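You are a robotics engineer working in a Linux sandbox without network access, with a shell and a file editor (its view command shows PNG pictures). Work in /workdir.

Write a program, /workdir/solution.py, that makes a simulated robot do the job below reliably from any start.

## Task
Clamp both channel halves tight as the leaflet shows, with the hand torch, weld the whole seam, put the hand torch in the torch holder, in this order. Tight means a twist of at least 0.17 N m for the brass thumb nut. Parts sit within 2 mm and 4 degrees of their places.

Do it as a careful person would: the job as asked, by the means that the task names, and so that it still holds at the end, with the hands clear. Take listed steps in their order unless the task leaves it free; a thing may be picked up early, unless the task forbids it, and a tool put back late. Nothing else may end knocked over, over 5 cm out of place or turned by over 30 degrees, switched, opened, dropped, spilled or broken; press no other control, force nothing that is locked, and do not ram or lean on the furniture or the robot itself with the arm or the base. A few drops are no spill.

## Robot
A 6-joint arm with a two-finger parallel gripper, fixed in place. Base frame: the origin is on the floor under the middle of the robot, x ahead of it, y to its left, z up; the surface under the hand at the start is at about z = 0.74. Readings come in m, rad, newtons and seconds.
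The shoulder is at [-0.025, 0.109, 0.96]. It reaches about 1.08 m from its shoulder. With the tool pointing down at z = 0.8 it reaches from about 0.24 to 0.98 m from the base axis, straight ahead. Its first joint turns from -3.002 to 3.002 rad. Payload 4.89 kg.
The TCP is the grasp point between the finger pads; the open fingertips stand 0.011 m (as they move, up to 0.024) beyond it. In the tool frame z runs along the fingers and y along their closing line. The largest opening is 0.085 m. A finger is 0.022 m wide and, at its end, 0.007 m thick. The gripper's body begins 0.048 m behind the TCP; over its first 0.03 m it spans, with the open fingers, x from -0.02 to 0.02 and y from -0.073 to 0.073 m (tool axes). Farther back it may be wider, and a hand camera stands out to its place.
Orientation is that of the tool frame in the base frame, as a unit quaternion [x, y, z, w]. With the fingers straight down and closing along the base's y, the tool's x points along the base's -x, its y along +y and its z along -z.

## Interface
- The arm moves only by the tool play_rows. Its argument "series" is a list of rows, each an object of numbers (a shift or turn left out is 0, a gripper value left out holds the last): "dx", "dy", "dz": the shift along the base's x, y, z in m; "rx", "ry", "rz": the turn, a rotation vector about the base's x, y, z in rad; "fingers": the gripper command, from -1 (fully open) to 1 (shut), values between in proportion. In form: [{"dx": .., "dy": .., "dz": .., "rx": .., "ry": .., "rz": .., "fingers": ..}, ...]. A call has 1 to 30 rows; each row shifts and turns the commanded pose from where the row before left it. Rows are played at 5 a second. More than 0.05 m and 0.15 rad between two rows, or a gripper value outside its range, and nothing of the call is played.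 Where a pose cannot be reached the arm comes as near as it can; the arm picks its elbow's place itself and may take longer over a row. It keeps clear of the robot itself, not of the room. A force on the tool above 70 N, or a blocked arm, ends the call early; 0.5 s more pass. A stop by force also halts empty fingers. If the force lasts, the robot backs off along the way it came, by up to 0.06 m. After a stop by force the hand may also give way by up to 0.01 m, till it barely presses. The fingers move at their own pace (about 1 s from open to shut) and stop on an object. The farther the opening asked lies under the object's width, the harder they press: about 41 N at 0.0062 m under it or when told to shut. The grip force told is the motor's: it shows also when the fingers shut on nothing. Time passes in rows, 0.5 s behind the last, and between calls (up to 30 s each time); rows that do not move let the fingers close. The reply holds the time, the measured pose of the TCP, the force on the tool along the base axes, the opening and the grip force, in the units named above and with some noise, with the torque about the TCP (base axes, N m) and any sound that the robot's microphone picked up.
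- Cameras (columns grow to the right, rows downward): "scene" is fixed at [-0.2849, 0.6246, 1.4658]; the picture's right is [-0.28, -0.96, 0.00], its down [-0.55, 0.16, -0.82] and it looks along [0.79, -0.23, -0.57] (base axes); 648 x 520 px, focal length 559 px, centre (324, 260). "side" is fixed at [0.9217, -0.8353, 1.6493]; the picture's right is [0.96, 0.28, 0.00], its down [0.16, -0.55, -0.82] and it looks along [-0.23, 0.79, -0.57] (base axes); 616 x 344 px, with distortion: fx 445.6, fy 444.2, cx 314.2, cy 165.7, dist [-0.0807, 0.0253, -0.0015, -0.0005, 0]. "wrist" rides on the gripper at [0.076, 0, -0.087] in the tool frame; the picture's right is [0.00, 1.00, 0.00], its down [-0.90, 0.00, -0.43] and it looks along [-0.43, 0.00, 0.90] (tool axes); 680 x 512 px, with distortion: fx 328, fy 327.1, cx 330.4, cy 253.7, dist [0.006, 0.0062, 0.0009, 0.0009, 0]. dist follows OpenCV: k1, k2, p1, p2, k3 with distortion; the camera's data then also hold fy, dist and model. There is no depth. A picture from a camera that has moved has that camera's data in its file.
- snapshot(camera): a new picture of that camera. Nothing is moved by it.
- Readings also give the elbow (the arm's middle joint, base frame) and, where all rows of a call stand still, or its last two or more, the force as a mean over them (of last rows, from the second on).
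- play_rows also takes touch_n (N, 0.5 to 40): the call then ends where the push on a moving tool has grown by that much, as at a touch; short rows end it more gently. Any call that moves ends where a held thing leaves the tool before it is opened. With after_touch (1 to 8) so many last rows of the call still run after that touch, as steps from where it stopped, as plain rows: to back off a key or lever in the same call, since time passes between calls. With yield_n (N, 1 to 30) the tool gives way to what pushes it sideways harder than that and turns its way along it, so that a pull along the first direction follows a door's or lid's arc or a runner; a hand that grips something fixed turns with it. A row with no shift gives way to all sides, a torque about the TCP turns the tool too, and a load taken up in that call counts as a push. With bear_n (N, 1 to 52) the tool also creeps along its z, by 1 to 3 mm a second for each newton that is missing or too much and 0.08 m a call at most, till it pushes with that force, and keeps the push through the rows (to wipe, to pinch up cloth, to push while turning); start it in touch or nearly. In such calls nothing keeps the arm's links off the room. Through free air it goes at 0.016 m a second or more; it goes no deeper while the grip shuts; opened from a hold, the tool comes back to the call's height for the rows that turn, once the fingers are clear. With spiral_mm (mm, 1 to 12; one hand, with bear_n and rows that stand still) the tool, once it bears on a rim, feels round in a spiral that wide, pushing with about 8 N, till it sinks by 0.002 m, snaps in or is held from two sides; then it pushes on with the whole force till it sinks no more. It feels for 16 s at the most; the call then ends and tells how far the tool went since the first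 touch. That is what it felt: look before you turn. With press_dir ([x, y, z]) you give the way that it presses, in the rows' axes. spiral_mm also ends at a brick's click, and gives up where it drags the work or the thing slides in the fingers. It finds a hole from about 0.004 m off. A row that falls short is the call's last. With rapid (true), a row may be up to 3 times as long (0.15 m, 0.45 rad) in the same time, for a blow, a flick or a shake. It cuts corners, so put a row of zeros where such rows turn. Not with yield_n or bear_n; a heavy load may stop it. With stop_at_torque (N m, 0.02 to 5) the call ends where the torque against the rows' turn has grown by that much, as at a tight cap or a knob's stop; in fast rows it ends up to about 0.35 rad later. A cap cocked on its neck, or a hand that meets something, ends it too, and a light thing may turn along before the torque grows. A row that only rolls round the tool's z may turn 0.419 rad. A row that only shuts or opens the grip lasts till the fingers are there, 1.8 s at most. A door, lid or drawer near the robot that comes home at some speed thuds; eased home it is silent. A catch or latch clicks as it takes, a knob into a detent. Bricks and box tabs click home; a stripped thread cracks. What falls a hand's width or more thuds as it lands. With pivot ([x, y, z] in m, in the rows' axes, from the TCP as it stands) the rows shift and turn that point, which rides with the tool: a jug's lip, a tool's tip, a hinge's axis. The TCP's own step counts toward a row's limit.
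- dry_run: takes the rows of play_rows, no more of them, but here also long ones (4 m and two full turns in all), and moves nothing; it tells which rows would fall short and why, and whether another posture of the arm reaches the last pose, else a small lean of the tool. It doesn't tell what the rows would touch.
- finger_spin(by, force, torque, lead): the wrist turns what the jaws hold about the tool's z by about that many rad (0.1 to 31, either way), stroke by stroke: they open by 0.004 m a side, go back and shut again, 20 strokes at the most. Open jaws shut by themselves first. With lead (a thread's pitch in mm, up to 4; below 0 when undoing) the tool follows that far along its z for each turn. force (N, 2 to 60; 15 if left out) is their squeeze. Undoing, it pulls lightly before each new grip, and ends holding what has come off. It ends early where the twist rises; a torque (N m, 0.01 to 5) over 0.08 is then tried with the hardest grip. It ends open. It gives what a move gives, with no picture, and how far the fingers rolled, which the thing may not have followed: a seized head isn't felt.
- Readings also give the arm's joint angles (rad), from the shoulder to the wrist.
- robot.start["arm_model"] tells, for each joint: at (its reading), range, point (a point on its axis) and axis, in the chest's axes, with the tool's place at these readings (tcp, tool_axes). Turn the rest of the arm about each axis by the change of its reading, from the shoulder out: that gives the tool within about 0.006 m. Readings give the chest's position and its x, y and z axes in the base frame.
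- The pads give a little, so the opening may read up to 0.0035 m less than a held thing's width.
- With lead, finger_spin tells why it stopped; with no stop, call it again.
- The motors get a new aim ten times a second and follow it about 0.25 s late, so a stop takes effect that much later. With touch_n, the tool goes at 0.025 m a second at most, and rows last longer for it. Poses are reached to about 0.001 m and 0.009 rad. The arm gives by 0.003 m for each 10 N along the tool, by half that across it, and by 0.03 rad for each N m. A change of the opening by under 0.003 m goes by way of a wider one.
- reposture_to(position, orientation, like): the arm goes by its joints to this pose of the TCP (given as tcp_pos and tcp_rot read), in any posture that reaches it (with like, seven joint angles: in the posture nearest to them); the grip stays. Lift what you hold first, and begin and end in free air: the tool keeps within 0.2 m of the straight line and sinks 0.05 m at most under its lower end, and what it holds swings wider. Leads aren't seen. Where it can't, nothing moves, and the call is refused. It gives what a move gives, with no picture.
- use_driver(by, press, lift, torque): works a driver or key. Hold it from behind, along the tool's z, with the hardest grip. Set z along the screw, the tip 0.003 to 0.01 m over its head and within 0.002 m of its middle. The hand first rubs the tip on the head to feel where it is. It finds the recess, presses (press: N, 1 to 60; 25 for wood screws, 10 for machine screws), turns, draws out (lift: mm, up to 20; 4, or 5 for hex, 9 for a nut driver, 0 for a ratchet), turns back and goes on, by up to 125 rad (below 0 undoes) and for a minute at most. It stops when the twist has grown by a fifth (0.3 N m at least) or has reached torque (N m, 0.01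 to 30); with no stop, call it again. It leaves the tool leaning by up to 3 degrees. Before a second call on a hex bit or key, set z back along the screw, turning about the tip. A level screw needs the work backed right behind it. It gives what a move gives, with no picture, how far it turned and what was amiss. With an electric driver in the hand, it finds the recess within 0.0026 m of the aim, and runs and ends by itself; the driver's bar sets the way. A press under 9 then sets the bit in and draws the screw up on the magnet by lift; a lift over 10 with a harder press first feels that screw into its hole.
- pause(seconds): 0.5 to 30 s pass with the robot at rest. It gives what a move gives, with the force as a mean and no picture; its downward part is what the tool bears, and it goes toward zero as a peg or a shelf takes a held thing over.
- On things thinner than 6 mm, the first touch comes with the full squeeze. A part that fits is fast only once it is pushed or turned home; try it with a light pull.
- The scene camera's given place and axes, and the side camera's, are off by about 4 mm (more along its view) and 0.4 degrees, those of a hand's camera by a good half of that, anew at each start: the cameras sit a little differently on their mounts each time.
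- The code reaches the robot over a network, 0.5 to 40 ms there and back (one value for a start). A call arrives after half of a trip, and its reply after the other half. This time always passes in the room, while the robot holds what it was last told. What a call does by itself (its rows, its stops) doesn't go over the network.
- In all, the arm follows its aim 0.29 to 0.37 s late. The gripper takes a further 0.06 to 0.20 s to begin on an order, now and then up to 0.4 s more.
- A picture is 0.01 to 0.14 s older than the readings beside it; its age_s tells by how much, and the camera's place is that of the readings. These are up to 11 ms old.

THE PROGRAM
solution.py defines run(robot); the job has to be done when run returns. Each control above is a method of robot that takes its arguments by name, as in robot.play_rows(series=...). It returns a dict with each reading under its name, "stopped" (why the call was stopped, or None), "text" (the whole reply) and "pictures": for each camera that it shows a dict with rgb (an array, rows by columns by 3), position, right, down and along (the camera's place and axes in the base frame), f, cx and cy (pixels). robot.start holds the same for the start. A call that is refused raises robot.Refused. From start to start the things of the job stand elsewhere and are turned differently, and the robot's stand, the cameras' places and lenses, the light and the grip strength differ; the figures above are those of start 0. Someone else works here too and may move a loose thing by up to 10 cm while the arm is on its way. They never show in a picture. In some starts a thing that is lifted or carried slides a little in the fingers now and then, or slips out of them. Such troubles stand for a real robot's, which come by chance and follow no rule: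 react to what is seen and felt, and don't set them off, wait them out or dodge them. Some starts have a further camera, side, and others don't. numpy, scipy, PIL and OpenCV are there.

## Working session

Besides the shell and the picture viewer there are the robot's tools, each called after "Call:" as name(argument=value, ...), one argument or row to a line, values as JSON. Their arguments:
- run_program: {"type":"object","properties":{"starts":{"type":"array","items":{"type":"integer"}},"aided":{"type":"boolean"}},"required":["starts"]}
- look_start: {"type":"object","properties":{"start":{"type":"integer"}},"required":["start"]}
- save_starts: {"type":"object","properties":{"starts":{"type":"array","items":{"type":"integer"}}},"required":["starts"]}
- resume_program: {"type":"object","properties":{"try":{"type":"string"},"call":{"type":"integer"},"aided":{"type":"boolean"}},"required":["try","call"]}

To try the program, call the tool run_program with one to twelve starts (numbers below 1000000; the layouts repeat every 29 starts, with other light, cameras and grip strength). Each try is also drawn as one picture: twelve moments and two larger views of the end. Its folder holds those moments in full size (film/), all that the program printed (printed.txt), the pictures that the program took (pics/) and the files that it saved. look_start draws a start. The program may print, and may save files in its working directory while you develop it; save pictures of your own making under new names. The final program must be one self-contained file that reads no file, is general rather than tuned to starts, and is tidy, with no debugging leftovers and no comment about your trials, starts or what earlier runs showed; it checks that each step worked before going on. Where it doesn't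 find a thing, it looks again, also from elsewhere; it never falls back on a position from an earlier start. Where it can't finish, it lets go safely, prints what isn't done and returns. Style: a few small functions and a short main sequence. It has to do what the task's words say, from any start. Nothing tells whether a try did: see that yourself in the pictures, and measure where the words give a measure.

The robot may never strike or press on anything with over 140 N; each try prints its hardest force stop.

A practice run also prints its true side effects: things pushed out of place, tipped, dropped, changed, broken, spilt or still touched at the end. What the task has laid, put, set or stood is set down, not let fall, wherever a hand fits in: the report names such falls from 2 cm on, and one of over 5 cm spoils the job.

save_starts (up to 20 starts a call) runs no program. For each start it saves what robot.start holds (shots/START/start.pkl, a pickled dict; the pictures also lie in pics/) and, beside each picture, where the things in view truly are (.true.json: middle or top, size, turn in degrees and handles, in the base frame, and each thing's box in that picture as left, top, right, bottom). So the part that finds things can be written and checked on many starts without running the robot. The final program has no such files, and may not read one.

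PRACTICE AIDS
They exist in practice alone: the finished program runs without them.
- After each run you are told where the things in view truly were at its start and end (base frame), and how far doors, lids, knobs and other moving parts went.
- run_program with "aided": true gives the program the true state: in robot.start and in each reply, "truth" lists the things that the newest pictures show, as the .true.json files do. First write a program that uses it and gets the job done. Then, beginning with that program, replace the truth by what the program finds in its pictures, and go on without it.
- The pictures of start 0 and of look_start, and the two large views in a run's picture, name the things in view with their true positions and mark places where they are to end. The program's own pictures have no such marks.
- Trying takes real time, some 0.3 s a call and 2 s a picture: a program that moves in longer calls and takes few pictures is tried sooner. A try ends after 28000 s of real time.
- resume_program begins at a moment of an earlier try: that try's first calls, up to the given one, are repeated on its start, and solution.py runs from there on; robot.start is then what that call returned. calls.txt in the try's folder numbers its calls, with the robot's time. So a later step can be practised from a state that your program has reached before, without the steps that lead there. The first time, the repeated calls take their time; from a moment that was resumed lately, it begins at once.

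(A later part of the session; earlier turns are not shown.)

```bash
cd /workdir && ls && wc -l src/*.py && cat mk.sh && cat src/a_geom.py src/b_view.py
```

```text
ba.py
base.py
dev.py
dl.py
ex1.py
ex2.py
geo.py
he4.npy
lay.py
mk.sh
mont.py
ov.py
ov2.py
pics
runs
shots
show.py
solution.py
src
start0
summ.py
t1.py
t10.py
t2.py
t3.py
t4.py
t5.py
t6.py
t7.py
t8.py
t9.py
tl.py
truthlib.py
v
  156 src/a_geom.py
  119 src/b_view.py
  175 src/c_fit.py
  251 src/d_arm.py
  207 src/e_parts.py
  132 src/f_grasp.py
  127 src/g_hand.py
   78 src/h_jig.py
  106 src/i_nuts.py
    9 src/j_weld.py
   44 src/x_collect.py
   43 src/x_dev.py
   44 src/y_base.py
   53 src/y_exp.py
   19 src/y_tmp.py
 1563 total
cat src/[a-w]_*.py > dev.py; echo 'def LOG(*a): pass' >> dev.py
cat src/[a-w]_*.py src/x_dev.py src/${1:-y_exp}.py > solution.py
"""Set up the seam jig as its leaflet shows, weld the seam and put the torch back.

Lengths are in mm. Poses are 4 x 4 matrices in the jig's frame: the origin is on the bench under
the jig's middle, x runs along the seam toward the torch holder, y away from the robot, z up.
"""
import contextlib
import functools
import heapq
import itertools

import cv2
import numpy as np
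from scipy.optimize import least_squares
from scipy.spatial.transform import Rotation


class Trouble(Exception):
    """A step did not work."""


class Unreachable(Trouble):
    """The hand cannot get to a pose; nothing has moved."""


# ---------------------------------------------------------------- geometry

def pose(at=(0, 0, 0), turn=(0, 0, 0)):
    m = np.eye(4)
    m[:3, :3] = Rotation.from_rotvec(np.array(turn, float)).as_matrix()
    m[:3, 3] = at
    return m


def shift(x=0, y=0, z=0):
    return pose((x, y, z))


def spin(axis, degrees):
    return pose(turn=np.radians(degrees) * np.eye(3)["xyz".index(axis)])


inv = np.linalg.inv
norm = np.linalg.norm
DOWN = spin("y", 180)


def apply(m, points):
    return np.asarray(points, float) @ m[:3, :3].T + m[:3, 3]


def turn_of(m):
    return Rotation.from_matrix(m[:3, :3]).as_rotvec()


def heading(m):
    return np.degrees(np.arctan2(m[1, 0], m[0, 0]))


def tilt_of(m):
    return np.degrees(np.arccos(np.clip(m[2, 2], -1, 1)))


def wrap(degrees, period=360):
    return (degrees + period / 2) % period - period / 2


def box(x0, x1, y0, y1, z0, z1):
    """A box as its pose and half sizes."""
    return shift((x0 + x1) / 2, (y0 + y1) / 2, (z0 + z1) / 2), np.abs([x1 - x0, y1 - y0, z1 - z0]) / 2


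def moved(m, boxes):
    return [(m @ where, half) for where, half in boxes]


def corners(boxes):
    signs = np.array(list(itertools.product((-1, 1), repeat=3)))
    return np.vstack([apply(where, signs * half) for where, half in boxes])


def skin(boxes, step):
    """Points on the boxes' faces."""
    points = []
    for where, half in boxes:
        axes = [np.linspace(-h, h, int(np.ceil(2 * h / step)) + 1) for h in half]
        grid = np.stack(np.meshgrid(*axes), -1).reshape(-1, 3)
        points.append(apply(where, grid[np.isclose(abs(grid), half).any(1)]))
    return np.vstack(points)


def distance(points, boxes):
    """Each point's distance from the nearest box, negative inside."""
    best = np.full(len(points), 1e3)
    for where, half in boxes:
        out = abs((points - where[:3, 3]) @ where[:3, :3]) - half
        best = np.minimum(best, norm(np.maximum(out, 0), axis=1) + np.minimum(out.max(1), 0))
    return best


def hidden(points, eye, boxes):
    """Which points a box hides from the eye."""
    blocked = np.zeros(len(points), bool)
    for where, half in boxes:
        start = (points - where[:3, 3]) @ where[:3, :3]
        way = (eye - points) @ where[:3, :3] + 1e-9
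        a, b = (-half - start) / way, (half - start) / way
        enter, leave = np.minimum(a, b).max(1), np.maximum(a, b).min(1)
        blocked |= (enter < leave) & (leave > 0) & (enter < 1)
    return blocked


# ---------------------------------------------------------------- the station and the hand

BENCH_HEIGHT = 740
PLATE_TOP = 15
PLATE = box(-140, 140, -85, 85, 0, PLATE_TOP)
SIGNS = [(1, 1), (1, -1), (-1, 1), (-1, -1)]
STUD_X, STUD_Y, STUD_TOP = 105, 24, 38
HOLE_X, HOLE_Y = 20, 62.15
STOP_RACK = box(175, 275, -100, 140, 0, 12)
JIG = ([box(-140, 140, -85, 85, 0, 5)]
       + [box(20 * i, 140 * i, 10.3 * j, 85 * j, 0, PLATE_TOP) for i, j in SIGNS]
       + [box(-20, 20, 34 * j, 85 * j, 0, PLATE_TOP) for j in (1, -1)]
       + [box(100.5 * i, 140 * i, -11, 11, 0, PLATE_TOP) for i in (1, -1)])
FITTINGS = ([box(101 * i, 109 * i, 20 * j, 28 * j, 15, STUD_TOP) for i, j in SIGNS]
            + [box(86 * i, 91 * i, 41 * j, 47 * j, 15, 20) for i, j in SIGNS]
            + [box(121 * i, 131 * i, 66 * j, 76 * j, 15, 19) for i, j in SIGNS]
            + [box(220, 230, 15, 25, 12, 16), box(340, 350, -106, -96, 6, 10), box(340, 350, -10, 0, 6, 10)])
RACKS = [STOP_RACK, box(-346, -330, 46, 134, 0, 12), box(-228, -212, 46, 134, 0, 12),
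         box(-330, -228, 79, 101, 0, 5), box(-65, -50, 111, 159, 0, 12), box(50, 65, 111, 159, 0, 12),
         box(-50, 50, 124, 146, 0, 5)]
HOLDER = [box(309, 381, -109, 74, 0, 6), box(323, 367, -94, -54, 0, 106), box(326, 364, 45, 65, 0, 133)]
TORCH_AT_REST = [box(327, 363, -90, -40, 103, 163), box(330, 360, -40, 70, 128, 158),
                 box(338, 352, 70, 125, 115, 151)]
ROOM = [box(310, 580, 222, 370, 0, 190), box(-900, 900, 365, 465, 0, 900),
        (shift(-370, 160, 0) @ spin("x", -26) @ shift(0, 40, 150), np.array([222, 40, 150]))]
BENCH = box(-900, 900, -450, 400, -50, 0)
STATION = JIG + FITTINGS + RACKS + HOLDER + TORCH_AT_REST + ROOM
LENS = shift(75.5, 0, -87) @ spin("y", -25.5) @ spin("z", 90)


def tip_reach(opening):
    """How far the fingertips stand beyond the TCP."""
    return 11 + 57.15 * (np.sqrt(1 - (0.651 - (85 - opening) / 114.3) ** 2) - 0.759)


def finger_boxes(opening):
    h, e = opening / 2, tip_reach(opening)
    return [b for s in (1, -1) for b in (
        box(-11, 11, s * h, s * (h + 7.5), e - 42, e),
        box(-8, 8, s * (h + 7), s * (h + 13.5), e - 45, e - 6),
        box(-20, 20, s * (h - 2), s * (h + 31), e - 70, e - 42))]


PALM = [box(-20, 20, -66, 66, -105, -58), box(-36, 36, -38, 38, -290, -68), box(-70, -35, -28, 28, -135, -70)]
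CAMERA_BODY = [box(58, 105, -22, 22, -128, -78), box(35, 70, -10, 10, -138, -105)]


# ---------------------------------------------------------------- pictures

class View:
    """A picture with its camera's model and its colour maps."""

    def __init__(self, picture, tool=None, opening=85):
        self.rgb = picture["rgb"].astype(np.float32)
        self.focal = np.array([picture["f"], picture.get("fy", picture["f"])])
        self.centre = np.array([picture["cx"], picture["cy"]])
        self.dist = np.array(picture.get("dist", np.zeros(5)), float)
        axes = np.array([picture[k] for k in ("right", "down", "along")]).T
        self.told = pose(1000 * np.array(picture["position"]), Rotation.from_matrix(axes).as_rotvec())
        self.told_tool, self.opening = tool, opening
        bench = self.rgb[is_not_bench(self.rgb) < 0.1]
        self.gain = 150 / np.median(bench[:, 1]) if len(bench) > 3000 else 1.0
        self.place(np.eye(4), np.zeros(6))

    def place(self, frame, mount):
        """Put the camera into the given frame, with its mount's error taken out."""
        self.pose = inv(frame) @ self.told @ pose(mount[:3], mount[3:] / 100)
        self.eye = self.pose[:3, 3]
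        self.hand = []
        if self.told_tool is not None:
            self.tool = inv(frame) @ self.told_tool
            self.hand = moved(self.tool, finger_boxes(self.opening) + PALM[:2])
        return self

    def project(self, points):
        q = (points - self.eye) @ self.pose[:3, :3]
        depth = np.maximum(q[..., 2], 1e-3)
        x, y = q[..., 0] / depth, q[..., 1] / depth
        r = x * x + y * y
        k1, k2, p1, p2, k3 = self.dist
        gain = 1 + r * (k1 + r * (k2 + r * k3))
        bent = np.stack([x * gain + 2 * p1 * x * y + p2 * (r + 2 * x * x),
                         y * gain + p1 * (r + 2 * y * y) + 2 * p2 * x * y], -1)
        return np.clip(bent * self.focal + self.centre, -1e4, 1e4)

    def on_level(self, pixels, z):
        """Where the pixels' rays meet the height z."""
        matrix = np.array([[self.focal[0], 0, self.centre[0]], [0, self.focal[1], self.centre[1]], [0, 0, 1]])
        flat = cv2.undistortPoints(np.array(pixels, float).reshape(-1, 1, 2), matrix, self.dist)[:, 0]
        rays = np.c_[flat, np.ones(len(flat))] @ self.pose[:3, :3].T
        return self.eye + rays * ((z - self.eye[2]) / np.minimum(rays[:, 2], -1e-3))[:, None]

    def sees(self, points, boxes=(), border=4):
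        pixels = self.project(points)
        inside = ((pixels > border) & (pixels < np.array(self.rgb.shape[1::-1]) - 1 - border)).all(1)
        return inside & ~hidden(points, self.eye, self.hand + list(boxes))


def sample(image, pixels):
    pixels = pixels.astype(np.float32)
    return cv2.remap(image, pixels[..., 0], pixels[..., 1], cv2.INTER_LINEAR)


def ramp(value, low, high):
    return np.clip((value - low) / (high - low), 0, 1)


def chroma(rgb):
    return np.moveaxis(rgb / (rgb.sum(-1, keepdims=True) + 12), -1, 0)


def is_not_bench(rgb):
    red, green, blue = chroma(rgb)
    return np.maximum(1 - ramp(green - red, 0.04, 0.2), ramp(blue - green, 0.09, 0.15))


def is_blue(rgb):
    red, green, blue = chroma(rgb)
    return ramp(blue - green - 0.25 * np.maximum(green - red, 0), 0.03, 0.14)


def is_copper(rgb):
    red, green, blue = chroma(rgb)
    return ramp(rgb[..., 0] - rgb[..., 1], 30, 70) * ramp(red - green - 0.8 * (green - blue), -0.02, 0.06)


def is_yellow(rgb):
    red, green, blue = chroma(rgb)
    return (ramp(green - blue, 0.02, 0.12) * ramp(green - blue - 0.8 * (red - green), -0.03, 0.03)
            * ramp(rgb[..., 1] - rgb[..., 2], 8, 36))


def is_steel(rgb):
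    red, green, blue = chroma(rgb)
    return ((1 - ramp(blue - red, 0.06, 0.24)) * (1 - ramp(red - blue, 0.03, 0.08))
            * ramp(rgb[..., 2], 50, 105))


def spot_jig(view):
    """The jig's rough pose in the view's frame, and how well the plate and its rack match."""
    step, half = 5, 80
    xs, ys = np.arange(-700, 1500, step), np.arange(-1400, 1400, step)
    grid = np.stack(np.broadcast_arrays(xs[None], ys[:, None], PLATE_TOP), -1).astype(float)
    seen = view.sees(grid.reshape(-1, 3)).reshape(grid.shape[:2])
    rgb = sample(view.rgb, view.project(grid))
    red, green, blue = chroma(rgb)
    teal = ramp(np.minimum(green, blue) - red, 0.08, 0.16) * seen
    light = rgb[..., 1] / np.median(rgb[..., 1][teal > 0.5]) if teal.max() > 0.5 else teal
    dull = (1 - teal) * seen * (1 - ramp(light, 0.9, 1.2))
    maps = [teal, dull * ramp(light, 0.25, 0.4), dull * (1 - ramp(light, 0.3, 0.5))]
    cells = np.arange(-half, half + 1) * step
    cells = np.stack(np.broadcast_arrays(cells[None], cells[:, None], 0), -1).reshape(-1, 3)
    best = (-1, None)
    for yaw in range(0, 360, 3):
        local = apply(spin("z", -yaw), cells)
        plate, rack = distance(local, [PLATE]), distance(local, [STOP_RACK])
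        rim = np.minimum(plate, rack)
        zones = [(rim > 8) & (rim < 28), plate <= 0, rack <= 0]
        score = sum(share * cv2.filter2D(m.astype(np.float32), -1, (z / z.sum()).reshape(2 * half + 1, -1))
                    for share, m, z in zip((0.5, 0.3, 0.2), maps, zones))
        row, column = np.unravel_index(score.argmax(), score.shape)
        if score.max() > best[0]:
            best = (score.max(), shift(xs[column], ys[row]) @ spin("z", yaw))
    return best
```

```bash
cd /workdir && cat src/c_fit.py src/d_arm.py
```

```text
# ---------------------------------------------------------------- fitting shapes to pictures

def prism(profile, z0, z1, step=3.0, where=np.eye(4), rims_only=False):
    """Points on a prism's edges, as rows of: place, tangent, the two faces' normals, sharpness."""
    profile, up = np.c_[np.array(profile, float), np.zeros(len(profile))], np.array([0, 0, 1.0])
    ways = np.roll(profile, -1, 0) - profile
    normals = np.cross(ways, up) / norm(ways, axis=1)[:, None]
    rows = []

    def edge(start, way, first, second):
        count = max(1, round(norm(way) / step))
        sharp = np.full(3, float(first @ second < 0.7 or rims_only))
        rows.extend([start + way * (i + 0.5) / count, way / norm(way), first, second, sharp] for i in range(count))

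    for start, way, normal, before in zip(profile, ways, normals, np.roll(normals, 1, 0)):
        edge(start + z1 * up, way, up, up if rims_only else normal)
        edge(start + z0 * up, way, -up, -up if rims_only else normal)
        if not rims_only:
            edge(start + z0 * up, (z1 - z0) * up, normal, before)
    rows = np.array(rows)
    rows[:, :4] = rows[:, :4] @ where[:3, :3].T
    rows[:, 0] += where[:3, 3]
    return rows


def oblong(x, y):
    return [(-x, -y), (x, -y), (x, y), (-x, y)]


def circle(radius, x=0, y=0, count=20):
    angles = np.arange(count) * 2 * np.pi / count
    return np.c_[x + radius * np.cos(angles), y + radius * np.sin(angles)]


def drum(radius, z0, z1):
    """Boxes that together fill a cylinder."""
    return [moved(spin("z", a), [box(-0.965 * radius, 0.965 * radius, -0.26 * radius, 0.26 * radius, z0, z1)])[0]
            for a in range(0, 180, 30)]


class Shape:
    """A thing's edges, the boxes that fill it and a test for its colour."""

    def __init__(self, name, edges, solids, colour, count=1, footprint=None, rests=(np.eye(4),), steepest=-2):
        self.name, self.edges, self.solids, self.colour = name, np.vstack(edges), solids, colour
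        self.count, self.footprint, self.rests, self.steepest = count, footprint, rests, steepest
        self.points, self.is_round = skin(solids, 6), len(solids) > 5


def visible_edges(view, shape, where, others):
    """The edge points that the view shows, their normals in the picture and which lie on the outline."""
    local = shape.edges[:, 0]
    place = apply(where, local)
    tangent, first, second = (shape.edges[:, i] @ where[:3, :3].T for i in (1, 2, 3))
    sight = (view.eye - place) / norm(view.eye - place, axis=1)[:, None]
    facing = [((face * sight).sum(1) > 0) & (face[:, 2] > shape.steepest) for face in (first, second)]
    fronts = np.sum(facing, 0)
    own = moved(where, shape.solids) if len(shape.solids) > 1 else []
    out = np.cross(tangent, sight)
    keep = ((fronts == 1) | ((fronts == 2) & (shape.edges[:, 4, 0] > 0))) & (norm(out, axis=1) > 0.3)
    back = np.where(facing[0][:, None], second, first)
    out *= (np.where((out * back).sum(1) < 0, -1, 1) / (norm(out, axis=1) + 1e-9))[:, None]
    keep &= view.sees(place + 0.4 * (first + second), own + list(others))
    keep &= ~hidden(place + 2.5 * out, view.eye, view.hand) & ~hidden(place - 2.5 * out, view.eye, view.hand)
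    local, place, tangent, out, sight, fronts = (a[keep] for a in (local, place, tangent, out, sight, fronts))
    outline = (fronts == 1) & ~hidden(place + out - 300 * sight, view.eye, own)
    pixels = view.project(place)
    along = view.project(place + 0.1 * tangent) - pixels
    normal = along[:, ::-1] * (1, -1) / (norm(along, axis=1)[:, None] + 1e-9)
    normal *= np.where(((view.project(place + 0.1 * out) - pixels) * normal).sum(1) < 0, -1, 1)[:, None]
    return local, pixels, normal, outline


def match_edges(view, shape, where, reach, by_colour, others=()):
    """For each visible edge point: the picture's nearest fitting edge, and how clear it is."""
    local, pixels, normal, outline = visible_edges(view, shape, where, others)
    if by_colour:
        local, pixels, normal = local[outline], pixels[outline], normal[outline]
    if not len(local):
        return local, pixels, normal, np.zeros(0)
    steps = np.arange(-reach - 1, reach + 1.01, 0.25)
    profile = sample(view.rgb, pixels[:, None] + steps[None, :, None] * normal[:, None])
    if by_colour:
        share = shape.colour(profile * view.gain)
        slope = np.maximum(share[:, :-8] - share[:, 8:], 0) / 0.6
        slope = cv2.blur(slope, (5, 1))
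    else:
        slope = norm(profile[:, 2:-6] - profile[:, 6:-2], axis=2) / 16
    steps = steps[4:-4]
    best = (slope * np.exp(-0.5 * (steps / reach) ** 2)).argmax(1).clip(1, len(steps) - 2)
    left, peak, right = (slope[np.arange(len(best)), best + i] for i in (-1, 0, 1))
    fine = np.clip(0.5 * (right - left) / np.maximum(2 * peak - left - right, 1e-6), -2, 2)
    found = pixels + (steps[best] + 0.25 * fine)[:, None] * normal
    return local, found, normal, np.minimum(peak, 1) * (abs(steps[best]) < reach - 0.4)


def misfit(view, where, match):
    local, found, normal, weight = match
    return weight * ((view.project(apply(where, local)) - found) * normal).sum(1)


def solve(errors, looseness, soft):
    """The numbers that make the errors small, with little regard for outliers."""
    def damped(x):
        e = errors(x)
        return np.r_[np.sign(e) * soft * np.sqrt(np.log1p((e / soft) ** 2)), x / looseness]
    return least_squares(damped, np.zeros(len(looseness)), max_nfev=12).x


def nudged(where, x):
    """The pose shifted by x[:3] and turned by x[3:] degrees about its own origin, in the frame's axes."""
    return shift(*(where[:3, 3] + x[:3])) @ pose(turn=np.radians(x[3:])) @ shift(*-where[:3, 3]) @ where


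def difference(where, origin):
    """The nudge that leads from the origin to the pose."""
    return np.r_[where[:3, 3] - origin[:3, 3], np.degrees(turn_of(where @ inv(origin)))]


FREE = np.array([30, 30, 10, 10, 10, 30.0])
SLIDING = np.array([30, 30, 3, 0.001, 0.001, 30.0])
LEVEL = np.array([30, 30, 0.001, 0.001, 0.001, 30.0])
COARSE = [(14, True), (8, True), (4, True)]
FINE = [(3, False), (2, False), (1.5, False)]
SEARCH = COARSE + FINE


def fit(shape, where, views, looseness=LEVEL, others=(), passes=SEARCH):
    """The pose at which the shape's edges lie on the pictures' edges."""
    if shape.is_round and abs(where[2, 2]) > 0.9:
        looseness = np.r_[looseness[:5], 0.001]
    for reach, by_colour in passes:
        matches = [match_edges(view, shape, where, reach, by_colour, others) for view in views]
        where = nudged(where, solve(
            lambda x: np.concatenate([misfit(v, nudged(where, x), m) for v, m in zip(views, matches)]),
            looseness, reach / 4))
    return where


def agreement(shape, where, views, others=()):
    """The share of the shape's visible edges that the pictures confirm."""
    shares = []
    for by_colour in (True, False):
        matches = [match_edges(view, shape, where, 3, by_colour, others) for view in views]
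        hits = [(m[3] > 0.4) * (1 - ramp(abs(misfit(v, where, m[:3] + (1,))), 0.7 + by_colour / 2, 1.5 + by_colour))
                for v, m in zip(views, matches)]
        shares.append(sum(h.sum() for h in hits) / (sum(map(len, hits)) + 3))
    return np.sqrt(np.prod(shares))


CROSS = [(100.5, -10.3), (100.5, 10.3), (20, 10.3), (20, 34), (-20, 34), (-20, 10.3)]
JIG_SHAPE = Shape("jig", [prism(oblong(140, 85), 0, PLATE_TOP, 5)]
                  + [prism(p, 0, PLATE_TOP, 3, rims_only=True) for p in
                     [CROSS + [(-x, -y) for x, y in CROSS]] + [circle(4, HOLE_X * i, HOLE_Y * j) for i, j in SIGNS]],
                  [PLATE], is_not_bench)


def calibrate(views, frame, mount, passes):
    """The jig's frame and the error of the camera's mount that best explain all views of the jig."""
    looseness = np.array([30, 30, 0.3, 0.05, 0.05, 10, 4, 4, 8, 0.5, 0.5, 0.5])
    for reach, by_colour in passes:
        matches = [match_edges(v.place(frame, mount), JIG_SHAPE, np.eye(4), reach, by_colour, FITTINGS[:4])
                   for v in views]

        def errors(x):
            placed = [v.place(nudged(frame, x[:6]), mount + x[6:]) for v in views]
            return np.concatenate([misfit(v, np.eye(4), m) for v, m in zip(placed, matches)])

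        x = solve(errors, looseness, reach / 4)
        frame, mount = nudged(frame, x[:6]), mount + x[6:]
    for view in views:
        view.place(frame, mount)
    return frame, mount


# ---------------------------------------------------------------- the arm

def hand_pose(at, yaw, lean=(0, 0, 0)):
    """The tool pointing down with its camera behind the given heading, then leaned by a rotation vector."""
    return pose(at, lean) @ spin("z", yaw) @ DOWN


def yaw_and_lean(tool):
    axis = np.cross((0, 0, -1), tool[:3, 2])
    lean = axis / (norm(axis) + 1e-12) * np.arctan2(norm(axis), -tool[2, 2])
    return heading(pose(turn=-lean) @ tool @ DOWN), lean


class Arm:
    """The robot's controls, in the jig's frame."""

    def __init__(self, robot):
        self.robot, self.reply = robot, robot.start
        self.frame, self.mount = shift(z=BENCH_HEIGHT), np.zeros(6)
        model = robot.start["arm_model"]
        joints, side = 1000 * np.array(model["point"]), np.array(model["axis"][1])
        flat = joints - np.outer(joints @ side, side)
        self.root = 1000 * np.array(robot.start["chest position"]) + joints[0]
        self.offset = (joints[6] - joints[0]) @ side
        self.upper, self.fore = norm(flat[3] - flat[1]), norm(flat[4] - flat[3])
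        self.flange = abs((1000 * np.array(model["tcp"]) - joints[5]) @ model["axis"][6])
        self.wrist = abs((joints[6] - joints[4]) @ model["axis"][5])
        self.told_aim = self.frame @ self.pose
        self.held = None

    @property
    def aim(self):
        """The pose that the arm was last told to hold."""
        return inv(self.frame) @ self.told_aim

    @property
    def pose(self):
        reading = pose(1000 * np.array(self.reply["tcp_pos"]), Rotation.from_quat(self.reply["tcp_rot"]).as_rotvec())
        return inv(self.frame) @ reading

    @property
    def opening(self):
        return 1000 * self.reply["gripper_width"]

    @property
    def force(self):
        return np.array(self.reply.get("mean force", self.reply["contact_force"])) @ self.frame[:3, :3]

    def bearing(self, point):
        """The direction from the robot to a point, in degrees."""
        way = point - apply(inv(self.frame), self.root)
        return np.degrees(np.arctan2(way[1], way[0]))

    def easy_yaw(self, point):
        """The hand's yaw over a point that leaves the last joint in the middle of its range."""
        return self.bearing(point) - 10

    def links(self, tool, spare=6):
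        """Points along the wrist and forearm at this pose, or None where it is out of reach."""
        tool = self.frame @ tool
        centre = tool[:3, 3] - self.flange * tool[:3, 2] - self.root
        if norm(centre[:2]) < 280:
            return None
        swing = np.arctan2(centre[1], centre[0]) - np.arcsin(self.offset / norm(centre[:2]))
        ahead, side = spin("z", np.degrees(swing))[:3, :2].T
        axis = np.cross(tool[:3, 2], side)
        if norm(axis) < 0.35:
            return None
        axis /= norm(axis)
        joint = centre - self.wrist * axis
        out, up = joint @ ahead, joint[2]
        span = np.hypot(out, up)
        if not 260 < span < self.upper + self.fore - spare or axis @ tool[:3, 0] > np.cos(np.radians(9)):
            return None
        rise = np.arctan2(up, out) + np.arccos((span ** 2 + self.upper ** 2 - self.fore ** 2) / (2 * span * self.upper))
        elbow = self.upper * (np.cos(rise) * ahead + (0, 0, np.sin(rise)))
        points = np.vstack([np.linspace(centre, joint, 3), np.linspace(joint - self.offset * side, elbow, 6)])
        return apply(inv(self.frame), self.root + points)

    def call(self, control, **arguments):
        """Use a control that leaves the arm wherever it ends."""
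        self.reply = getattr(self.robot, control)(**arguments)
        self.told_aim = self.frame @ self.pose
        return self.reply["stopped"]

    def line(self, start, goal, step=40, turn=7.5):
        """Poses along a straight line, turning the way that the last joint allows."""
        ends = []
        for tool in (start, goal):
            yaw, lean = yaw_and_lean(tool)
            middle = self.easy_yaw(tool[:3, 3])
            ends.append(np.r_[tool[:3, 3], middle + wrap(yaw - middle), lean])
        change = ends[1] - ends[0]
        if abs(wrap(change[3])) < 20:
            change[3] = wrap(change[3])
        count = int(max(norm(change[:3]) / step, (abs(change[3]) + np.degrees(norm(change[4:]))) / turn)) + 1
        return [hand_pose(v[:3], v[3], v[4:]) for v in ends[0] + np.outer(np.arange(1, count + 1) / count, change)]

    def follow(self, poses, rest=0, opening=None, **options):
        """Play a path from the present aim on. Returns why it was stopped, if it was."""
        path = [self.told_aim] + [self.frame @ p for p in poses]
        path += path[-1:] * rest
        steps = [np.r_[(b[:3, 3] - a[:3, 3]) / 1000, turn_of(b @ inv(a))] for a, b in zip(path, path[1:])]
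        rows = [dict(zip(("dx", "dy", "dz", "rx", "ry", "rz"), map(float, step))) for step in steps]
        if opening is not None:
            rows[0]["fingers"] = float(np.clip(1 - 2 * opening / 85, -1, 1))
        for i in range(0, len(rows), 30):
            if self.call("play_rows", series=rows[i:i + 30], **options):
                return self.reply["stopped"]
        if "bear_n" not in options:
            miss = difference(self.told_aim, path[-1])
            self.told_aim = nudged(path[-1], miss * (0.5 if rest and poses and not options else 0))
        return None

    def move(self, goal, step=40, **options):
        return self.follow(self.line(self.aim, goal, step), **options)

    def fingers(self, opening):
        self.follow([], 1, opening)

    def align(self, goal):
        """Go to a pose in free air, and correct it a few times by what is measured."""
        for _ in range(4):
            if self.move(goal, 10, rest=1):
                raise Trouble("the hand met something")
            LOG("align", difference(self.pose, goal))
            if (abs(difference(self.pose, goal)) < (0.6, 0.6, 1, 0.5, 0.5, 0.22)).all():
                return

    def look(self):
        view = View(self.robot.snapshot(camera="wrist")["pictures"]["wrist"], self.frame @ self.pose, self.opening)
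        return view.place(self.frame, self.mount)


@functools.lru_cache(None)
def hand_points(opening, step):
    return np.vstack([skin(finger_boxes(opening)[i::3], s) for i, s in enumerate((step / 2, step, 1.5 * step))]
                     + [skin(PALM + CAMERA_BODY, 2 * step)])


def near(boxes, point, radius):
    return [b for b in boxes if distance(point[None], [b])[0] < radius]


def room_at(arm, tool, points, boxes, spare=6):
    """The least gap between the boxes and the arm with these points in its hand; -1000 out of reach."""
    links = arm.links(tool, spare)
    if links is None:
        return -1000
    placed = apply(tool, points)
    low, high = placed.min(0), placed.max(0)
    close = near(boxes, (low + high) / 2, norm(high - low) / 2 + 30)
    return min(distance(placed, close).min(), distance(links, ROOM + TORCH_AT_REST[:2] + [BENCH]).min() - 70)


HEIGHTS = (0, 55, 70, 85, 105, 140, 190, 240, 290, 330)
CROSSINGS = [(450, -200), (250, -200), (0, -170), (-250, -120), (210, 0)]


def routes(start, goal, hub):
    """Ways from one pose to another, as lists of corners: the low and short ones first."""
    ways = []
    for height in HEIGHTS:
        first, last = (shift(z=max(0, height - p[2, 3])) @ p for p in (start, goal))
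        places = CROSSINGS + [(first[:2, 3] + last[:2, 3]) / 2 * (1 - k) + k * hub[:2] for k in (0.15, 0.3)]
        vias = [[]] + [[shift(*place - p[:2, 3], max(first[2, 3], last[2, 3]) - p[2, 3]) @ p]
                       for place in places for p in (first, last)]
        for via in vias:
            way = [start, first] + via + [last, goal]
            length = norm(np.diff([p[:3, 3] for p in way], axis=0), axis=1).sum()
            ways.append((length + 4 * height + 30 * len(via), len(ways), way))
    return [way for _, _, way in sorted(ways)]


def travel(arm, goal, boxes, opening=None, rest=0):
    """Go to a pose through free air: up, across and down, no higher than need be."""
    start = arm.aim
    points = hand_points(round(max(arm.opening, opening or 0)), 16)
    if arm.held:
        points = np.vstack([points, apply(arm.held.grip, skin(arm.held.shape.solids, 10))])

    def room(tool):
        return room_at(arm, tool, points, boxes + [BENCH], 0)

    ends = [max(min(10, room(p) - 1.5), -100) for p in (start, goal)]
    for way in routes(start, goal, apply(inv(arm.frame), arm.root)):
        needs = [ends[0]] + [10] * (len(way) - 3) + [ends[1]]
        legs = [leg for leg in zip(way, way[1:], needs) if not np.allclose(leg[0], leg[1])]
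        checks = [(p, need) for a, b, need in legs for p in arm.line(a, b, 15, 6)]
        if all(room(p) > need for first in (3, 1, 0, 2) for p, need in checks[first::4]):
            if arm.follow([p for a, b, _ in legs for p in arm.line(a, b)] or [goal], rest, opening):
                raise Trouble(f"stopped on the way: {arm.reply['stopped']}")
            return
    raise Unreachable("no free way")


def viewpoint(arm, points, boxes, slant, span, yaws=range(0, 360, 30)):
    """The handiest free pose from which the camera sees the points from this far and this obliquely."""
    target, now = points.mean(0), arm.pose
    hand, fingers = hand_points(85, 16), finger_boxes(85) + PALM[:2]
    outward = spin("z", arm.bearing(target))[:3, 1]
    options = []
    for yaw, tilt, extra, aslant in itertools.product(yaws, (0, 12, 24), (0, 50, 110), (0, 12, -12)):
        ray = spin("z", yaw) @ spin("y", 90 - slant - aslant)
        eye = target - (span + extra) * ray[:3, 0]
        tool = hand_pose(eye, yaw, -np.radians(tilt) * outward) @ shift(*-LENS[:3, 3])
        local = apply(inv(tool @ LENS), points)
        seen = ((abs(local[:, :2] / local[:, 2:]) < (0.93, 0.7)).all(1)
                & ~hidden(points, eye, moved(tool, fingers) + near(boxes, (target + eye) / 2, span)))
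        turning = abs(wrap(yaw - arm.bearing(target)) - wrap(yaw_and_lean(now)[0] - arm.bearing(now[:3, 3])))
        options.append((400 * (1 - seen.mean()) + tilt + 0.5 * extra + abs(aslant) + 0.15 * turning, len(options), tool))
    for _, _, tool in sorted(options):
        if arm.links(tool, 15) is not None and room_at(arm, tool, hand, boxes + [BENCH]) > 18:
            return tool
    raise Unreachable("no place to look from")


def look_from(arm, tool, boxes, opening=85):
    travel(arm, tool, boxes, opening, rest=2)
    return arm.look()


def camera_at(arm, x, y, z, yaw=90, tilt=0):
    """The pose that puts the camera here, drawn toward the robot as far as the reach demands."""
    lean = spin("z", yaw)[:3, 1] * -np.radians(tilt)
    back = -spin("z", arm.bearing(np.array([x, y, z])))[:3, 0]
    for pull in sorted(range(-150, 400, 10), key=abs):
        tool = hand_pose((x, y, z) + pull * back, yaw, lean) @ shift(*-LENS[:3, 3])
        if arm.links(tool, 15) is not None:
            return tool
    raise Unreachable("no place to look from")


CLUTTER = [box(-600, 600, -400, 365, 0, 50)]


def find_jig(arm):
    """Move the working frame onto the jig and calibrate the hand's camera on it. Returns the views."""
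    score, where = spot_jig(View(arm.robot.snapshot(camera="scene")["pictures"]["scene"]).place(arm.frame, np.zeros(6)))
    arm.frame = arm.frame @ where
    boxes = STATION + CLUTTER
    views = [look_from(arm, camera_at(arm, 60, -100, 370), boxes)]
    score, where = spot_jig(views[0])
    arm.frame, arm.mount = calibrate(views, arm.frame @ where, arm.mount, COARSE)
    for x, y, z, yaw, tilt in ((90, -60, 230, 90, 0), (90, 0, 230, 180, 0), (0, -160, 230, 90, 25),
                               (-90, -60, 230, 90, 0), (-90, 0, 230, 0, 0)):
        views.append(look_from(arm, camera_at(arm, x, y, z, yaw, tilt), boxes))
    arm.frame, arm.mount = calibrate(views, arm.frame, np.zeros(6), SEARCH + FINE[-1:])
    return views
```

```bash
cd /workdir && cat src/e_parts.py src/f_grasp.py
```

```text
# ---------------------------------------------------------------- the loose parts

DEBUG = 0
SHEET = 3.0
ALONG_X = spin("z", 90) @ spin("x", 90)
L_PROFILE = [(-27.5, -16), (27.5, -16), (27.5, 16), (27.5 - SHEET, 16), (27.5 - SHEET, SHEET - 16), (-27.5, SHEET - 16)]
COPPER = Shape("copper backing bar", [prism(oblong(100, 10), -5, 5)], [box(-100, 100, -10, 10, -5, 5)],
               is_copper, 1, (200, 20, 16), [np.eye(4), spin("x", 90)], steepest=0.7)
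BAR = Shape("hold-down bar", [prism(oblong(120, 11), -6, 6)]
            + [prism(circle(4.5, x), -6, 6, rims_only=True) for x in (STUD_X, -STUD_X)],
            [box(-120, 120, -11, 11, -6, 6)], is_blue, 2, (240, 22, 12), [np.eye(4), spin("x", 90)])
STOP = Shape("side stop", [prism(oblong(30, 7), -7.5, 7.5, 1.5)],
             [box(-30, 30, -7, 7, -7.5, 7.5), box(17, 23, -3, 3, -15.5, -7.5), box(-23, -17, -3, 3, -15.5, -7.5)],
             is_yellow, 2, (60, 14, 16))
HALF = Shape("channel half", [prism(L_PROFILE, -85, 85, where=ALONG_X)],
             [box(-85, 85, -27.5, 27.5, -16, SHEET - 16), box(-85, 85, 27.5 - SHEET, 27.5, -16, 16)],
             is_steel, 2, (170, 55, 3), [np.eye(4), spin("z", 180)])
NUT = Shape("thumb nut", [prism(circle(10.6, count=32), -2.6, 8.6, 1.5), prism(circle(7.5, count=24), -9, -3, 1.5),
                          prism(circle(4, count=24), -9, 9, rims_only=True)],
            drum(10.6, -2.6, 8.6) + drum(7.5, -9, -2), is_yellow, 4, (21, 21, 13),
            [np.eye(4), spin("x", 180)] + [spin("z", a) @ spin("y", 90) for a in range(0, 360, 45)])
KINDS = (COPPER, BAR, HALF, STOP, NUT)


class Part:
    """A loose part: where it is, the views that show it there, and the place on the jig that it fills."""

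    def __init__(self, shape, where, views=()):
        self.shape, self.where, self.views, self.place = shape, where, list(views), None
        self.grip, self.width = None, None

    @property
    def boxes(self):
        return moved(self.where, self.shape.solids)

    @property
    def at(self):
        return self.where[:3, 3]


def boxes_of(parts, but=None):
    return [b for part in parts if part is not but for b in part.boxes]


def obstacles(parts, but=None):
    return STATION + boxes_of(parts, but)


def covered(view, boxes, grow):
    """A mask of the picture's pixels that the boxes cover."""
    mask = np.zeros(view.rgb.shape[:2], np.uint8)
    for one in boxes:
        points = skin([one], max(one[1]) / 4)
        local = apply(inv(view.pose), points)
        points = points[(local[:, 2] > 5) & (norm(local[:, :2], axis=1) < 2.5 * local[:, 2])]
        if len(points) > 2:
            cv2.fillConvexPoly(mask, cv2.convexHull(view.project(points).round().astype(np.int32)), 1)
    return cv2.dilate(mask, np.ones((2 * grow + 1, 2 * grow + 1), np.uint8)) > 0


CELL = 2.0
GRID = np.stack(np.meshgrid(np.arange(-580, 580, CELL), np.arange(-420, 360, CELL)), -1)
SCREENS = ROOM + TORCH_AT_REST + HOLDER[1:]


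def evidence(shape, views, known):
    """A map of the bench: how much the views show the shape's colour where no known part explains it."""
    total, weight = np.zeros(GRID.shape[:2]), np.zeros(GRID.shape[:2])
    points = np.dstack([GRID, np.full(GRID.shape[:2], shape.footprint[2])])
    for view in views:
        usable = ~covered(view, view.hand + SCREENS, 3)
        share = shape.colour(view.rgb * view.gain) * usable * ~covered(view, boxes_of(known), 2)
        looks = sample(np.dstack([share, usable]).astype(np.float32), view.project(points))
        nearness = (300 / norm(points - view.eye, axis=2)) ** 4
        total += looks[..., 0] * nearness
        weight += looks[..., 1] * nearness
    return (total / (weight + 0.02)).astype(np.float32)


def best_spot(shape, shown):
    """Where the shape's footprint best fits the map: the match, and a level pose."""
    length, width, height = shape.footprint
    count, _, stats, _ = cv2.connectedComponentsWithStats((shown > 0.4).astype(np.uint8))
    size = int(length / 2 / CELL) + 6
    cells = np.stack(np.meshgrid(*[np.arange(-size, size + 1) * CELL] * 2), -1)
    best = (0, None)
    for yaw in range(0, 180, 180 if length == width else max(3, 500 // length)):
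        gap = (abs(cells @ spin("z", yaw)[:2, :2]) - (length / 2, width / 2)).max(-1)
        inside, rim = gap <= 0, (gap > 3) & (gap < 9)
        kernel = inside / inside.sum() - 0.6 * rim / rim.sum()
        for x, y, w, h, area in stats[1:]:
            if area * CELL ** 2 > 0.25 * length * width:
                score = cv2.filter2D(shown[y:y + h, x:x + w], -1, kernel, borderType=cv2.BORDER_CONSTANT)
                row, column = np.unravel_index(score.argmax(), score.shape)
                if score.max() > best[0]:
                    best = (score.max(), shift(*GRID[y + row, x + column], height) @ spin("z", yaw))
    return best


def settled(shape, where):
    """The pose let down on to what the station has under it."""
    points = apply(where, shape.points)
    floor = np.zeros(len(points))
    for place, half in JIG + RACKS + HOLDER[:1]:
        over = (abs(points[:, :2] - place[:2, 3]) < half[:2] - 4).all(1)
        floor[over] = np.maximum(floor[over], place[2, 3] + half[2])
    return shift(z=(floor - points[:, 2]).max()) @ where


def screens(point, parts, but=None):
    """The boxes that may hide a thing at this point."""
    shrunk = [(where, half - 0.6) for where, half in near(JIG + RACKS, point, 40) + near(boxes_of(parts, but), point, 150)]
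    return SCREENS + shrunk


def best_views(views, shape, where, others, most):
    points = apply(where, shape.points[::5])
    worth = [v.sees(points, others).mean() ** 2 / norm(v.eye - where[:3, 3]) for v in views]
    return [views[i] for i in np.argsort(worth)[::-1][:most] if worth[i] > 0]


def identify(shape, spot, views, others):
    """Try each way that the shape can rest at this spot. Returns the best one's agreement and pose."""
    views = best_views(views, shape, spot, others, 4)
    guesses = [settled(shape, spot @ rest) for rest in shape.rests]
    guesses += [shift(z=-8) @ g for g in guesses if apply(g, shape.points)[:, 2].min() > 11]
    if not views:
        return 0, spot

    def rated(where, doubt=0):
        return agreement(shape, where, views, others) - doubt, where

    level = sorted((rated(fit(shape, g, views, LEVEL, others, SEARCH[1:])) for g in guesses), key=lambda t: -t[0])
    leaning = [rated(fit(shape, where, views, FREE, others, SEARCH[2:] + FINE[1:]), 0.07) for _, where in level[:2]]
    return max(level + leaning, key=lambda t: t[0])


def discover(parts, views, kinds=KINDS):
    """Add the parts that the views show and the list lacks."""
    for shape in kinds:
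        if sum(p.shape is shape for p in parts) >= shape.count:
            continue
        shown = evidence(shape, views, [p for p in parts if p.shape.colour is shape.colour])
        for _ in range(shape.count + 2):
            match, spot = best_spot(shape, shown)
            if match < 0.3 or sum(p.shape is shape for p in parts) >= shape.count:
                break
            score, where = identify(shape, spot, views, screens(spot[:3, 3], parts))
            DEBUG and print("   ", shape.name, round(match, 2), round(score, 2), spot[:2, 3])
            if score > 0.55:
                parts.append(Part(shape, where, views))
                parts[-1].score = score
            gap = (abs((GRID - spot[:2, 3]) @ spot[:2, :2]) - np.array(shape.footprint[:2]) / 2).max(-1)
            shown[gap < 3] = 0


def still_there(part, parts, views):
    """Refine the part's pose in new views. False if they show that it has gone or moved."""
    others = screens(part.at, parts, part)
    views = best_views(views, part.shape, part.where, others, 3)
    if sum(visible_edges(v, part.shape, part.where, others)[3].sum() for v in views) < 25:
        return True
    where = fit(part.shape, part.where, views, LEVEL, others, SEARCH[1:])
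    miss, score = difference(where, part.where), agreement(part.shape, where, views, others)
    LOG("still there", part.shape.name, miss, score)
    if score < 0.5 or norm(miss[:3]) > 4 or abs(miss[5]) > 3 + 12 * part.shape.is_round:
        return False
    if part.place is None:
        part.where = where
    return True


ROUNDS = [[(-300, -70, 90), (-300, -300, 90), (0, -300, 90), (250, -260, 90), (450, -200, 90), (450, -40, 90),
           (220, -20, 90), (0, 30, 90)],
          [(-150, 0, 180), (-400, -180, 150), (-150, -400, 90), (150, -400, 90), (480, -300, 60), (520, 40, 120),
           (200, 120, 30), (60, 140, 90), (60, -100, 0)]]


def survey(arm, parts, views=()):
    """Look over the bench and bring the list of parts up to date; from more places while one is missing."""
    views = list(views)
    for places in ROUNDS:
        for x, y, yaw in places:
            with contextlib.suppress(Unreachable):
                views.append(look_from(arm, camera_at(arm, x, y, 350, yaw), STATION + CLUTTER))
        parts[:] = [part for part in parts if still_there(part, parts, views)]
        discover(parts, views)
        if len(parts) == sum(shape.count for shape in KINDS):
            return


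def inspect(arm, parts, part):
    """Look at a small part from near by to see how it lies: from two sides unless it plainly stands upright."""
    yaws = np.arange(0, 360, 30)
    for slant in (38, 20):
        tool = viewpoint(arm, apply(part.where, part.shape.points[::9]), obstacles(parts), slant, 165, yaws)
        part.views.append(look_from(arm, tool, obstacles(parts)))
        others, flat = screens(part.at, parts, part), shift(*part.at) @ spin("z", heading(part.where))
        score, part.where = identify(part.shape, flat, part.views, others)
        LOG("inspect", part.at, tilt_of(part.where), score)
        if score < 0.5 or agreement(part.shape, part.where, part.views[-1:], others) < 0.4:
            raise Trouble(f"the {part.shape.name} is not where it was")
        if score > 0.75 and tilt_of(part.where) < 0.1 and len(part.views) > 1:
            return
        yaws = yaws[abs(wrap(yaws - yaw_and_lean(tool)[0])) > 70]


# ---------------------------------------------------------------- choosing a grasp

class Grasp:
    """A way to hold a shape: the tool's pose in the shape's frame and the width between the pads."""

    def __init__(self, hold, width, cost):
        self.hold, self.width, self.cost = hold, width, cost


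def pinches(frames, width, depths, offsets, pitches, cost=0):
    """Grasps that close along each frame's y. The first depth and offset are the ones liked best."""
    return [Grasp(frame @ spin("z", flip) @ spin("y", pitch) @ DOWN @ shift(offset, 0, depth - tip_reach(width)),
                  width, cost + 3 * abs(depth - depths[0]) + abs(offset - offsets[0]))
            for frame, flip, depth, offset, pitch in itertools.product(frames, (0, 180), depths, offsets, pitches)]


PITCHES = (0, 12, -12, 24, -24, 36, -36)
ALL_ROUND = range(-180, 180, 9)
GRASPS = {
    COPPER: pinches([np.eye(4)], 20, (3,), (6, 0), PITCHES),
    BAR: pinches([np.eye(4)], 22, (3.5, 0), (14, 0, 35, 55), PITCHES),
    HALF: pinches([shift(0, 27.5 - SHEET / 2, 16)], SHEET, (14,), (0, 18, -18), PITCHES),
    STOP: (pinches([np.eye(4)], 14, (5, 1.5), (0, 8, -8, 16, -16), PITCHES)
           + pinches([spin("z", 90)], 60, (5, 1.5), (0, 6, -6), ALL_ROUND, 25)),
    NUT: (pinches([shift(z=3) @ spin("z", a) for a in range(0, 180, 15)], 22, (5, 2), (0, 4, -4), ALL_ROUND)
          + pinches([spin("z", a) @ spin("x", 90) for a in range(0, 360, 15)], 18, (5, 1, -2), (0, 4, -4), (0,), 20)),
}


def clearance(arm, tool, opening, boxes, backs):
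    """The least gap around the hand as it comes in to this pose along its fingers."""
    gap = 1e3
    for back in backs:
        gap = min(gap, room_at(arm, tool @ shift(z=-back), hand_points(opening, 6), boxes))
        if gap < 0.5:
            break
    return gap


def best_opening(arm, shape, where, grasp, boxes):
    """The gap that the hand has around a part held like this, and the opening that leaves the most."""
    tool = where @ grasp.hold
    shut = clearance(arm, tool, grasp.width, boxes + [BENCH], [0])
    if shut < 0.5:
        return shut, grasp.width
    around = boxes + moved(where, shape.solids)
    return max((min(clearance(arm, tool, opening, around, (0, 15, 35, HOVER)), 3 * shut), opening)
               for opening in np.minimum(grasp.width + np.array([5, 9, 16]), 85))


HOVER = 60


def options(arm, shape, where, boxes, price):
    """The grasps that the hand can take on a part, with their openings: the better ones first."""
    queue = []
    for grasp in GRASPS[shape]:
        tool = where @ grasp.hold
        if tilt_of(tool) > 128 and abs(tool[2, 1]) < 0.35 and price(grasp) is not None:
            yaw, lean = yaw_and_lean(tool)
            awkward = 15 * norm(lean) + 30 * abs(tool[2, 1]) + abs(wrap(yaw - arm.bearing(where[:3, 3]))) / 40
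            heapq.heappush(queue, (grasp.cost + price(grasp) + awkward, len(queue), grasp, None))
    while queue:
        cost, index, grasp, opening = heapq.heappop(queue)
        if opening is not None:
            yield grasp, opening
            continue
        gap, opening = best_opening(arm, shape, where, grasp, boxes)
        if gap > 0.8:
            heapq.heappush(queue, (cost + 15 * max(0, 3.5 - gap), index, grasp, opening))


def if_square(grasp):
    """The price of a grasp for fitting a part: only those from straight above will do."""
    return 0 if tilt_of(grasp.hold) > 179 else None


def lie(shape, where):
    """How a part lies (0 upright, 1 on its side, 2 upside down) and by how many degrees it misses that."""
    way = round(tilt_of(where) / 90)
    return way, max(abs(tilt_of(where) - 90 * way), 0 if shape.is_round else 57 * abs(where[2, 0]))


@functools.lru_cache(None)
def landing(shape, grasp):
    """The most upright way to set a part down from this grasp: its price and pose on the bare bench."""
    hand, choices = hand_points(grasp.width, 16), []
    for pitch in range(-51, 52, 3):
        where = spin("y", pitch) @ DOWN @ inv(grasp.hold)
        way, miss = lie(shape, where)
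        where[:3, 3] = 0, 0, -(shape.points @ where[2, :3]).min()
        if miss < (13 if shape.is_round else 7):
            heights = apply(where @ grasp.hold, hand)[:, 2] - np.where(hand[:, 2] < -40, 5, 1.2)
            choices += [(100 * way + 2 * miss + 0.2 * abs(pitch), pitch, where)] * bool(heights.min() > 0)
    price, _, where = min(choices, default=(None, 0, None))
    return price, where


SPOTS = [np.array([x, y, 0]) for x in range(-360, 441, 40) for y in range(-300, -120, 30)]


def free_pose(arm, part, grasp, boxes):
    """A pose on the bench to set the part down in, from which it can be taken on; and the opening for it."""
    shape, (price, landed) = part.shape, landing(part.shape, grasp)
    hub = apply(inv(arm.frame), arm.root)
    gaps = distance(np.array(SPOTS), boxes)
    costs = [norm(s - part.at) + 6 * max(0, 110 - gap) + 2 * max(0, abs(norm((s - hub)[:2]) - 580) - 110)
             for s, gap in zip(SPOTS, gaps)]
    now = yaw_and_lean(part.where @ grasp.hold)[0]

    def onward(next_grasp):
        if price < 100:
            return if_square(next_grasp)
        then = landing(shape, next_grasp)[0]
        return then if then is not None and then // 100 < price // 100 else None

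    for spot, turn in itertools.product([SPOTS[i] for i in np.argsort(costs)[:25]], (0, 45, -45, 90, -90, 135, -135, 180)):
        where = shift(*spot) @ spin("z", now + turn) @ landed
        if distance(apply(where, shape.points), boxes).min() > 22:
            gap, opening = best_opening(arm, shape, where, grasp, boxes)
            if gap > 2.2 and next(options(arm, shape, at_rest(shape, where), boxes, onward), None):
                return where, opening
    raise Unreachable(f"no free place for the {shape.name}")


def at_rest(shape, where):
    """The pose into which a part rocks when it is let go."""
    axis = np.cross(where[:3, 2], (0, 0, 1))
    rock = np.radians(tilt_of(where) - 90 * lie(shape, where)[0]) * axis / (norm(axis) + 1e-9)
    return settled(shape, nudged(where, np.r_[0, 0, 0, np.degrees(rock)]))
```

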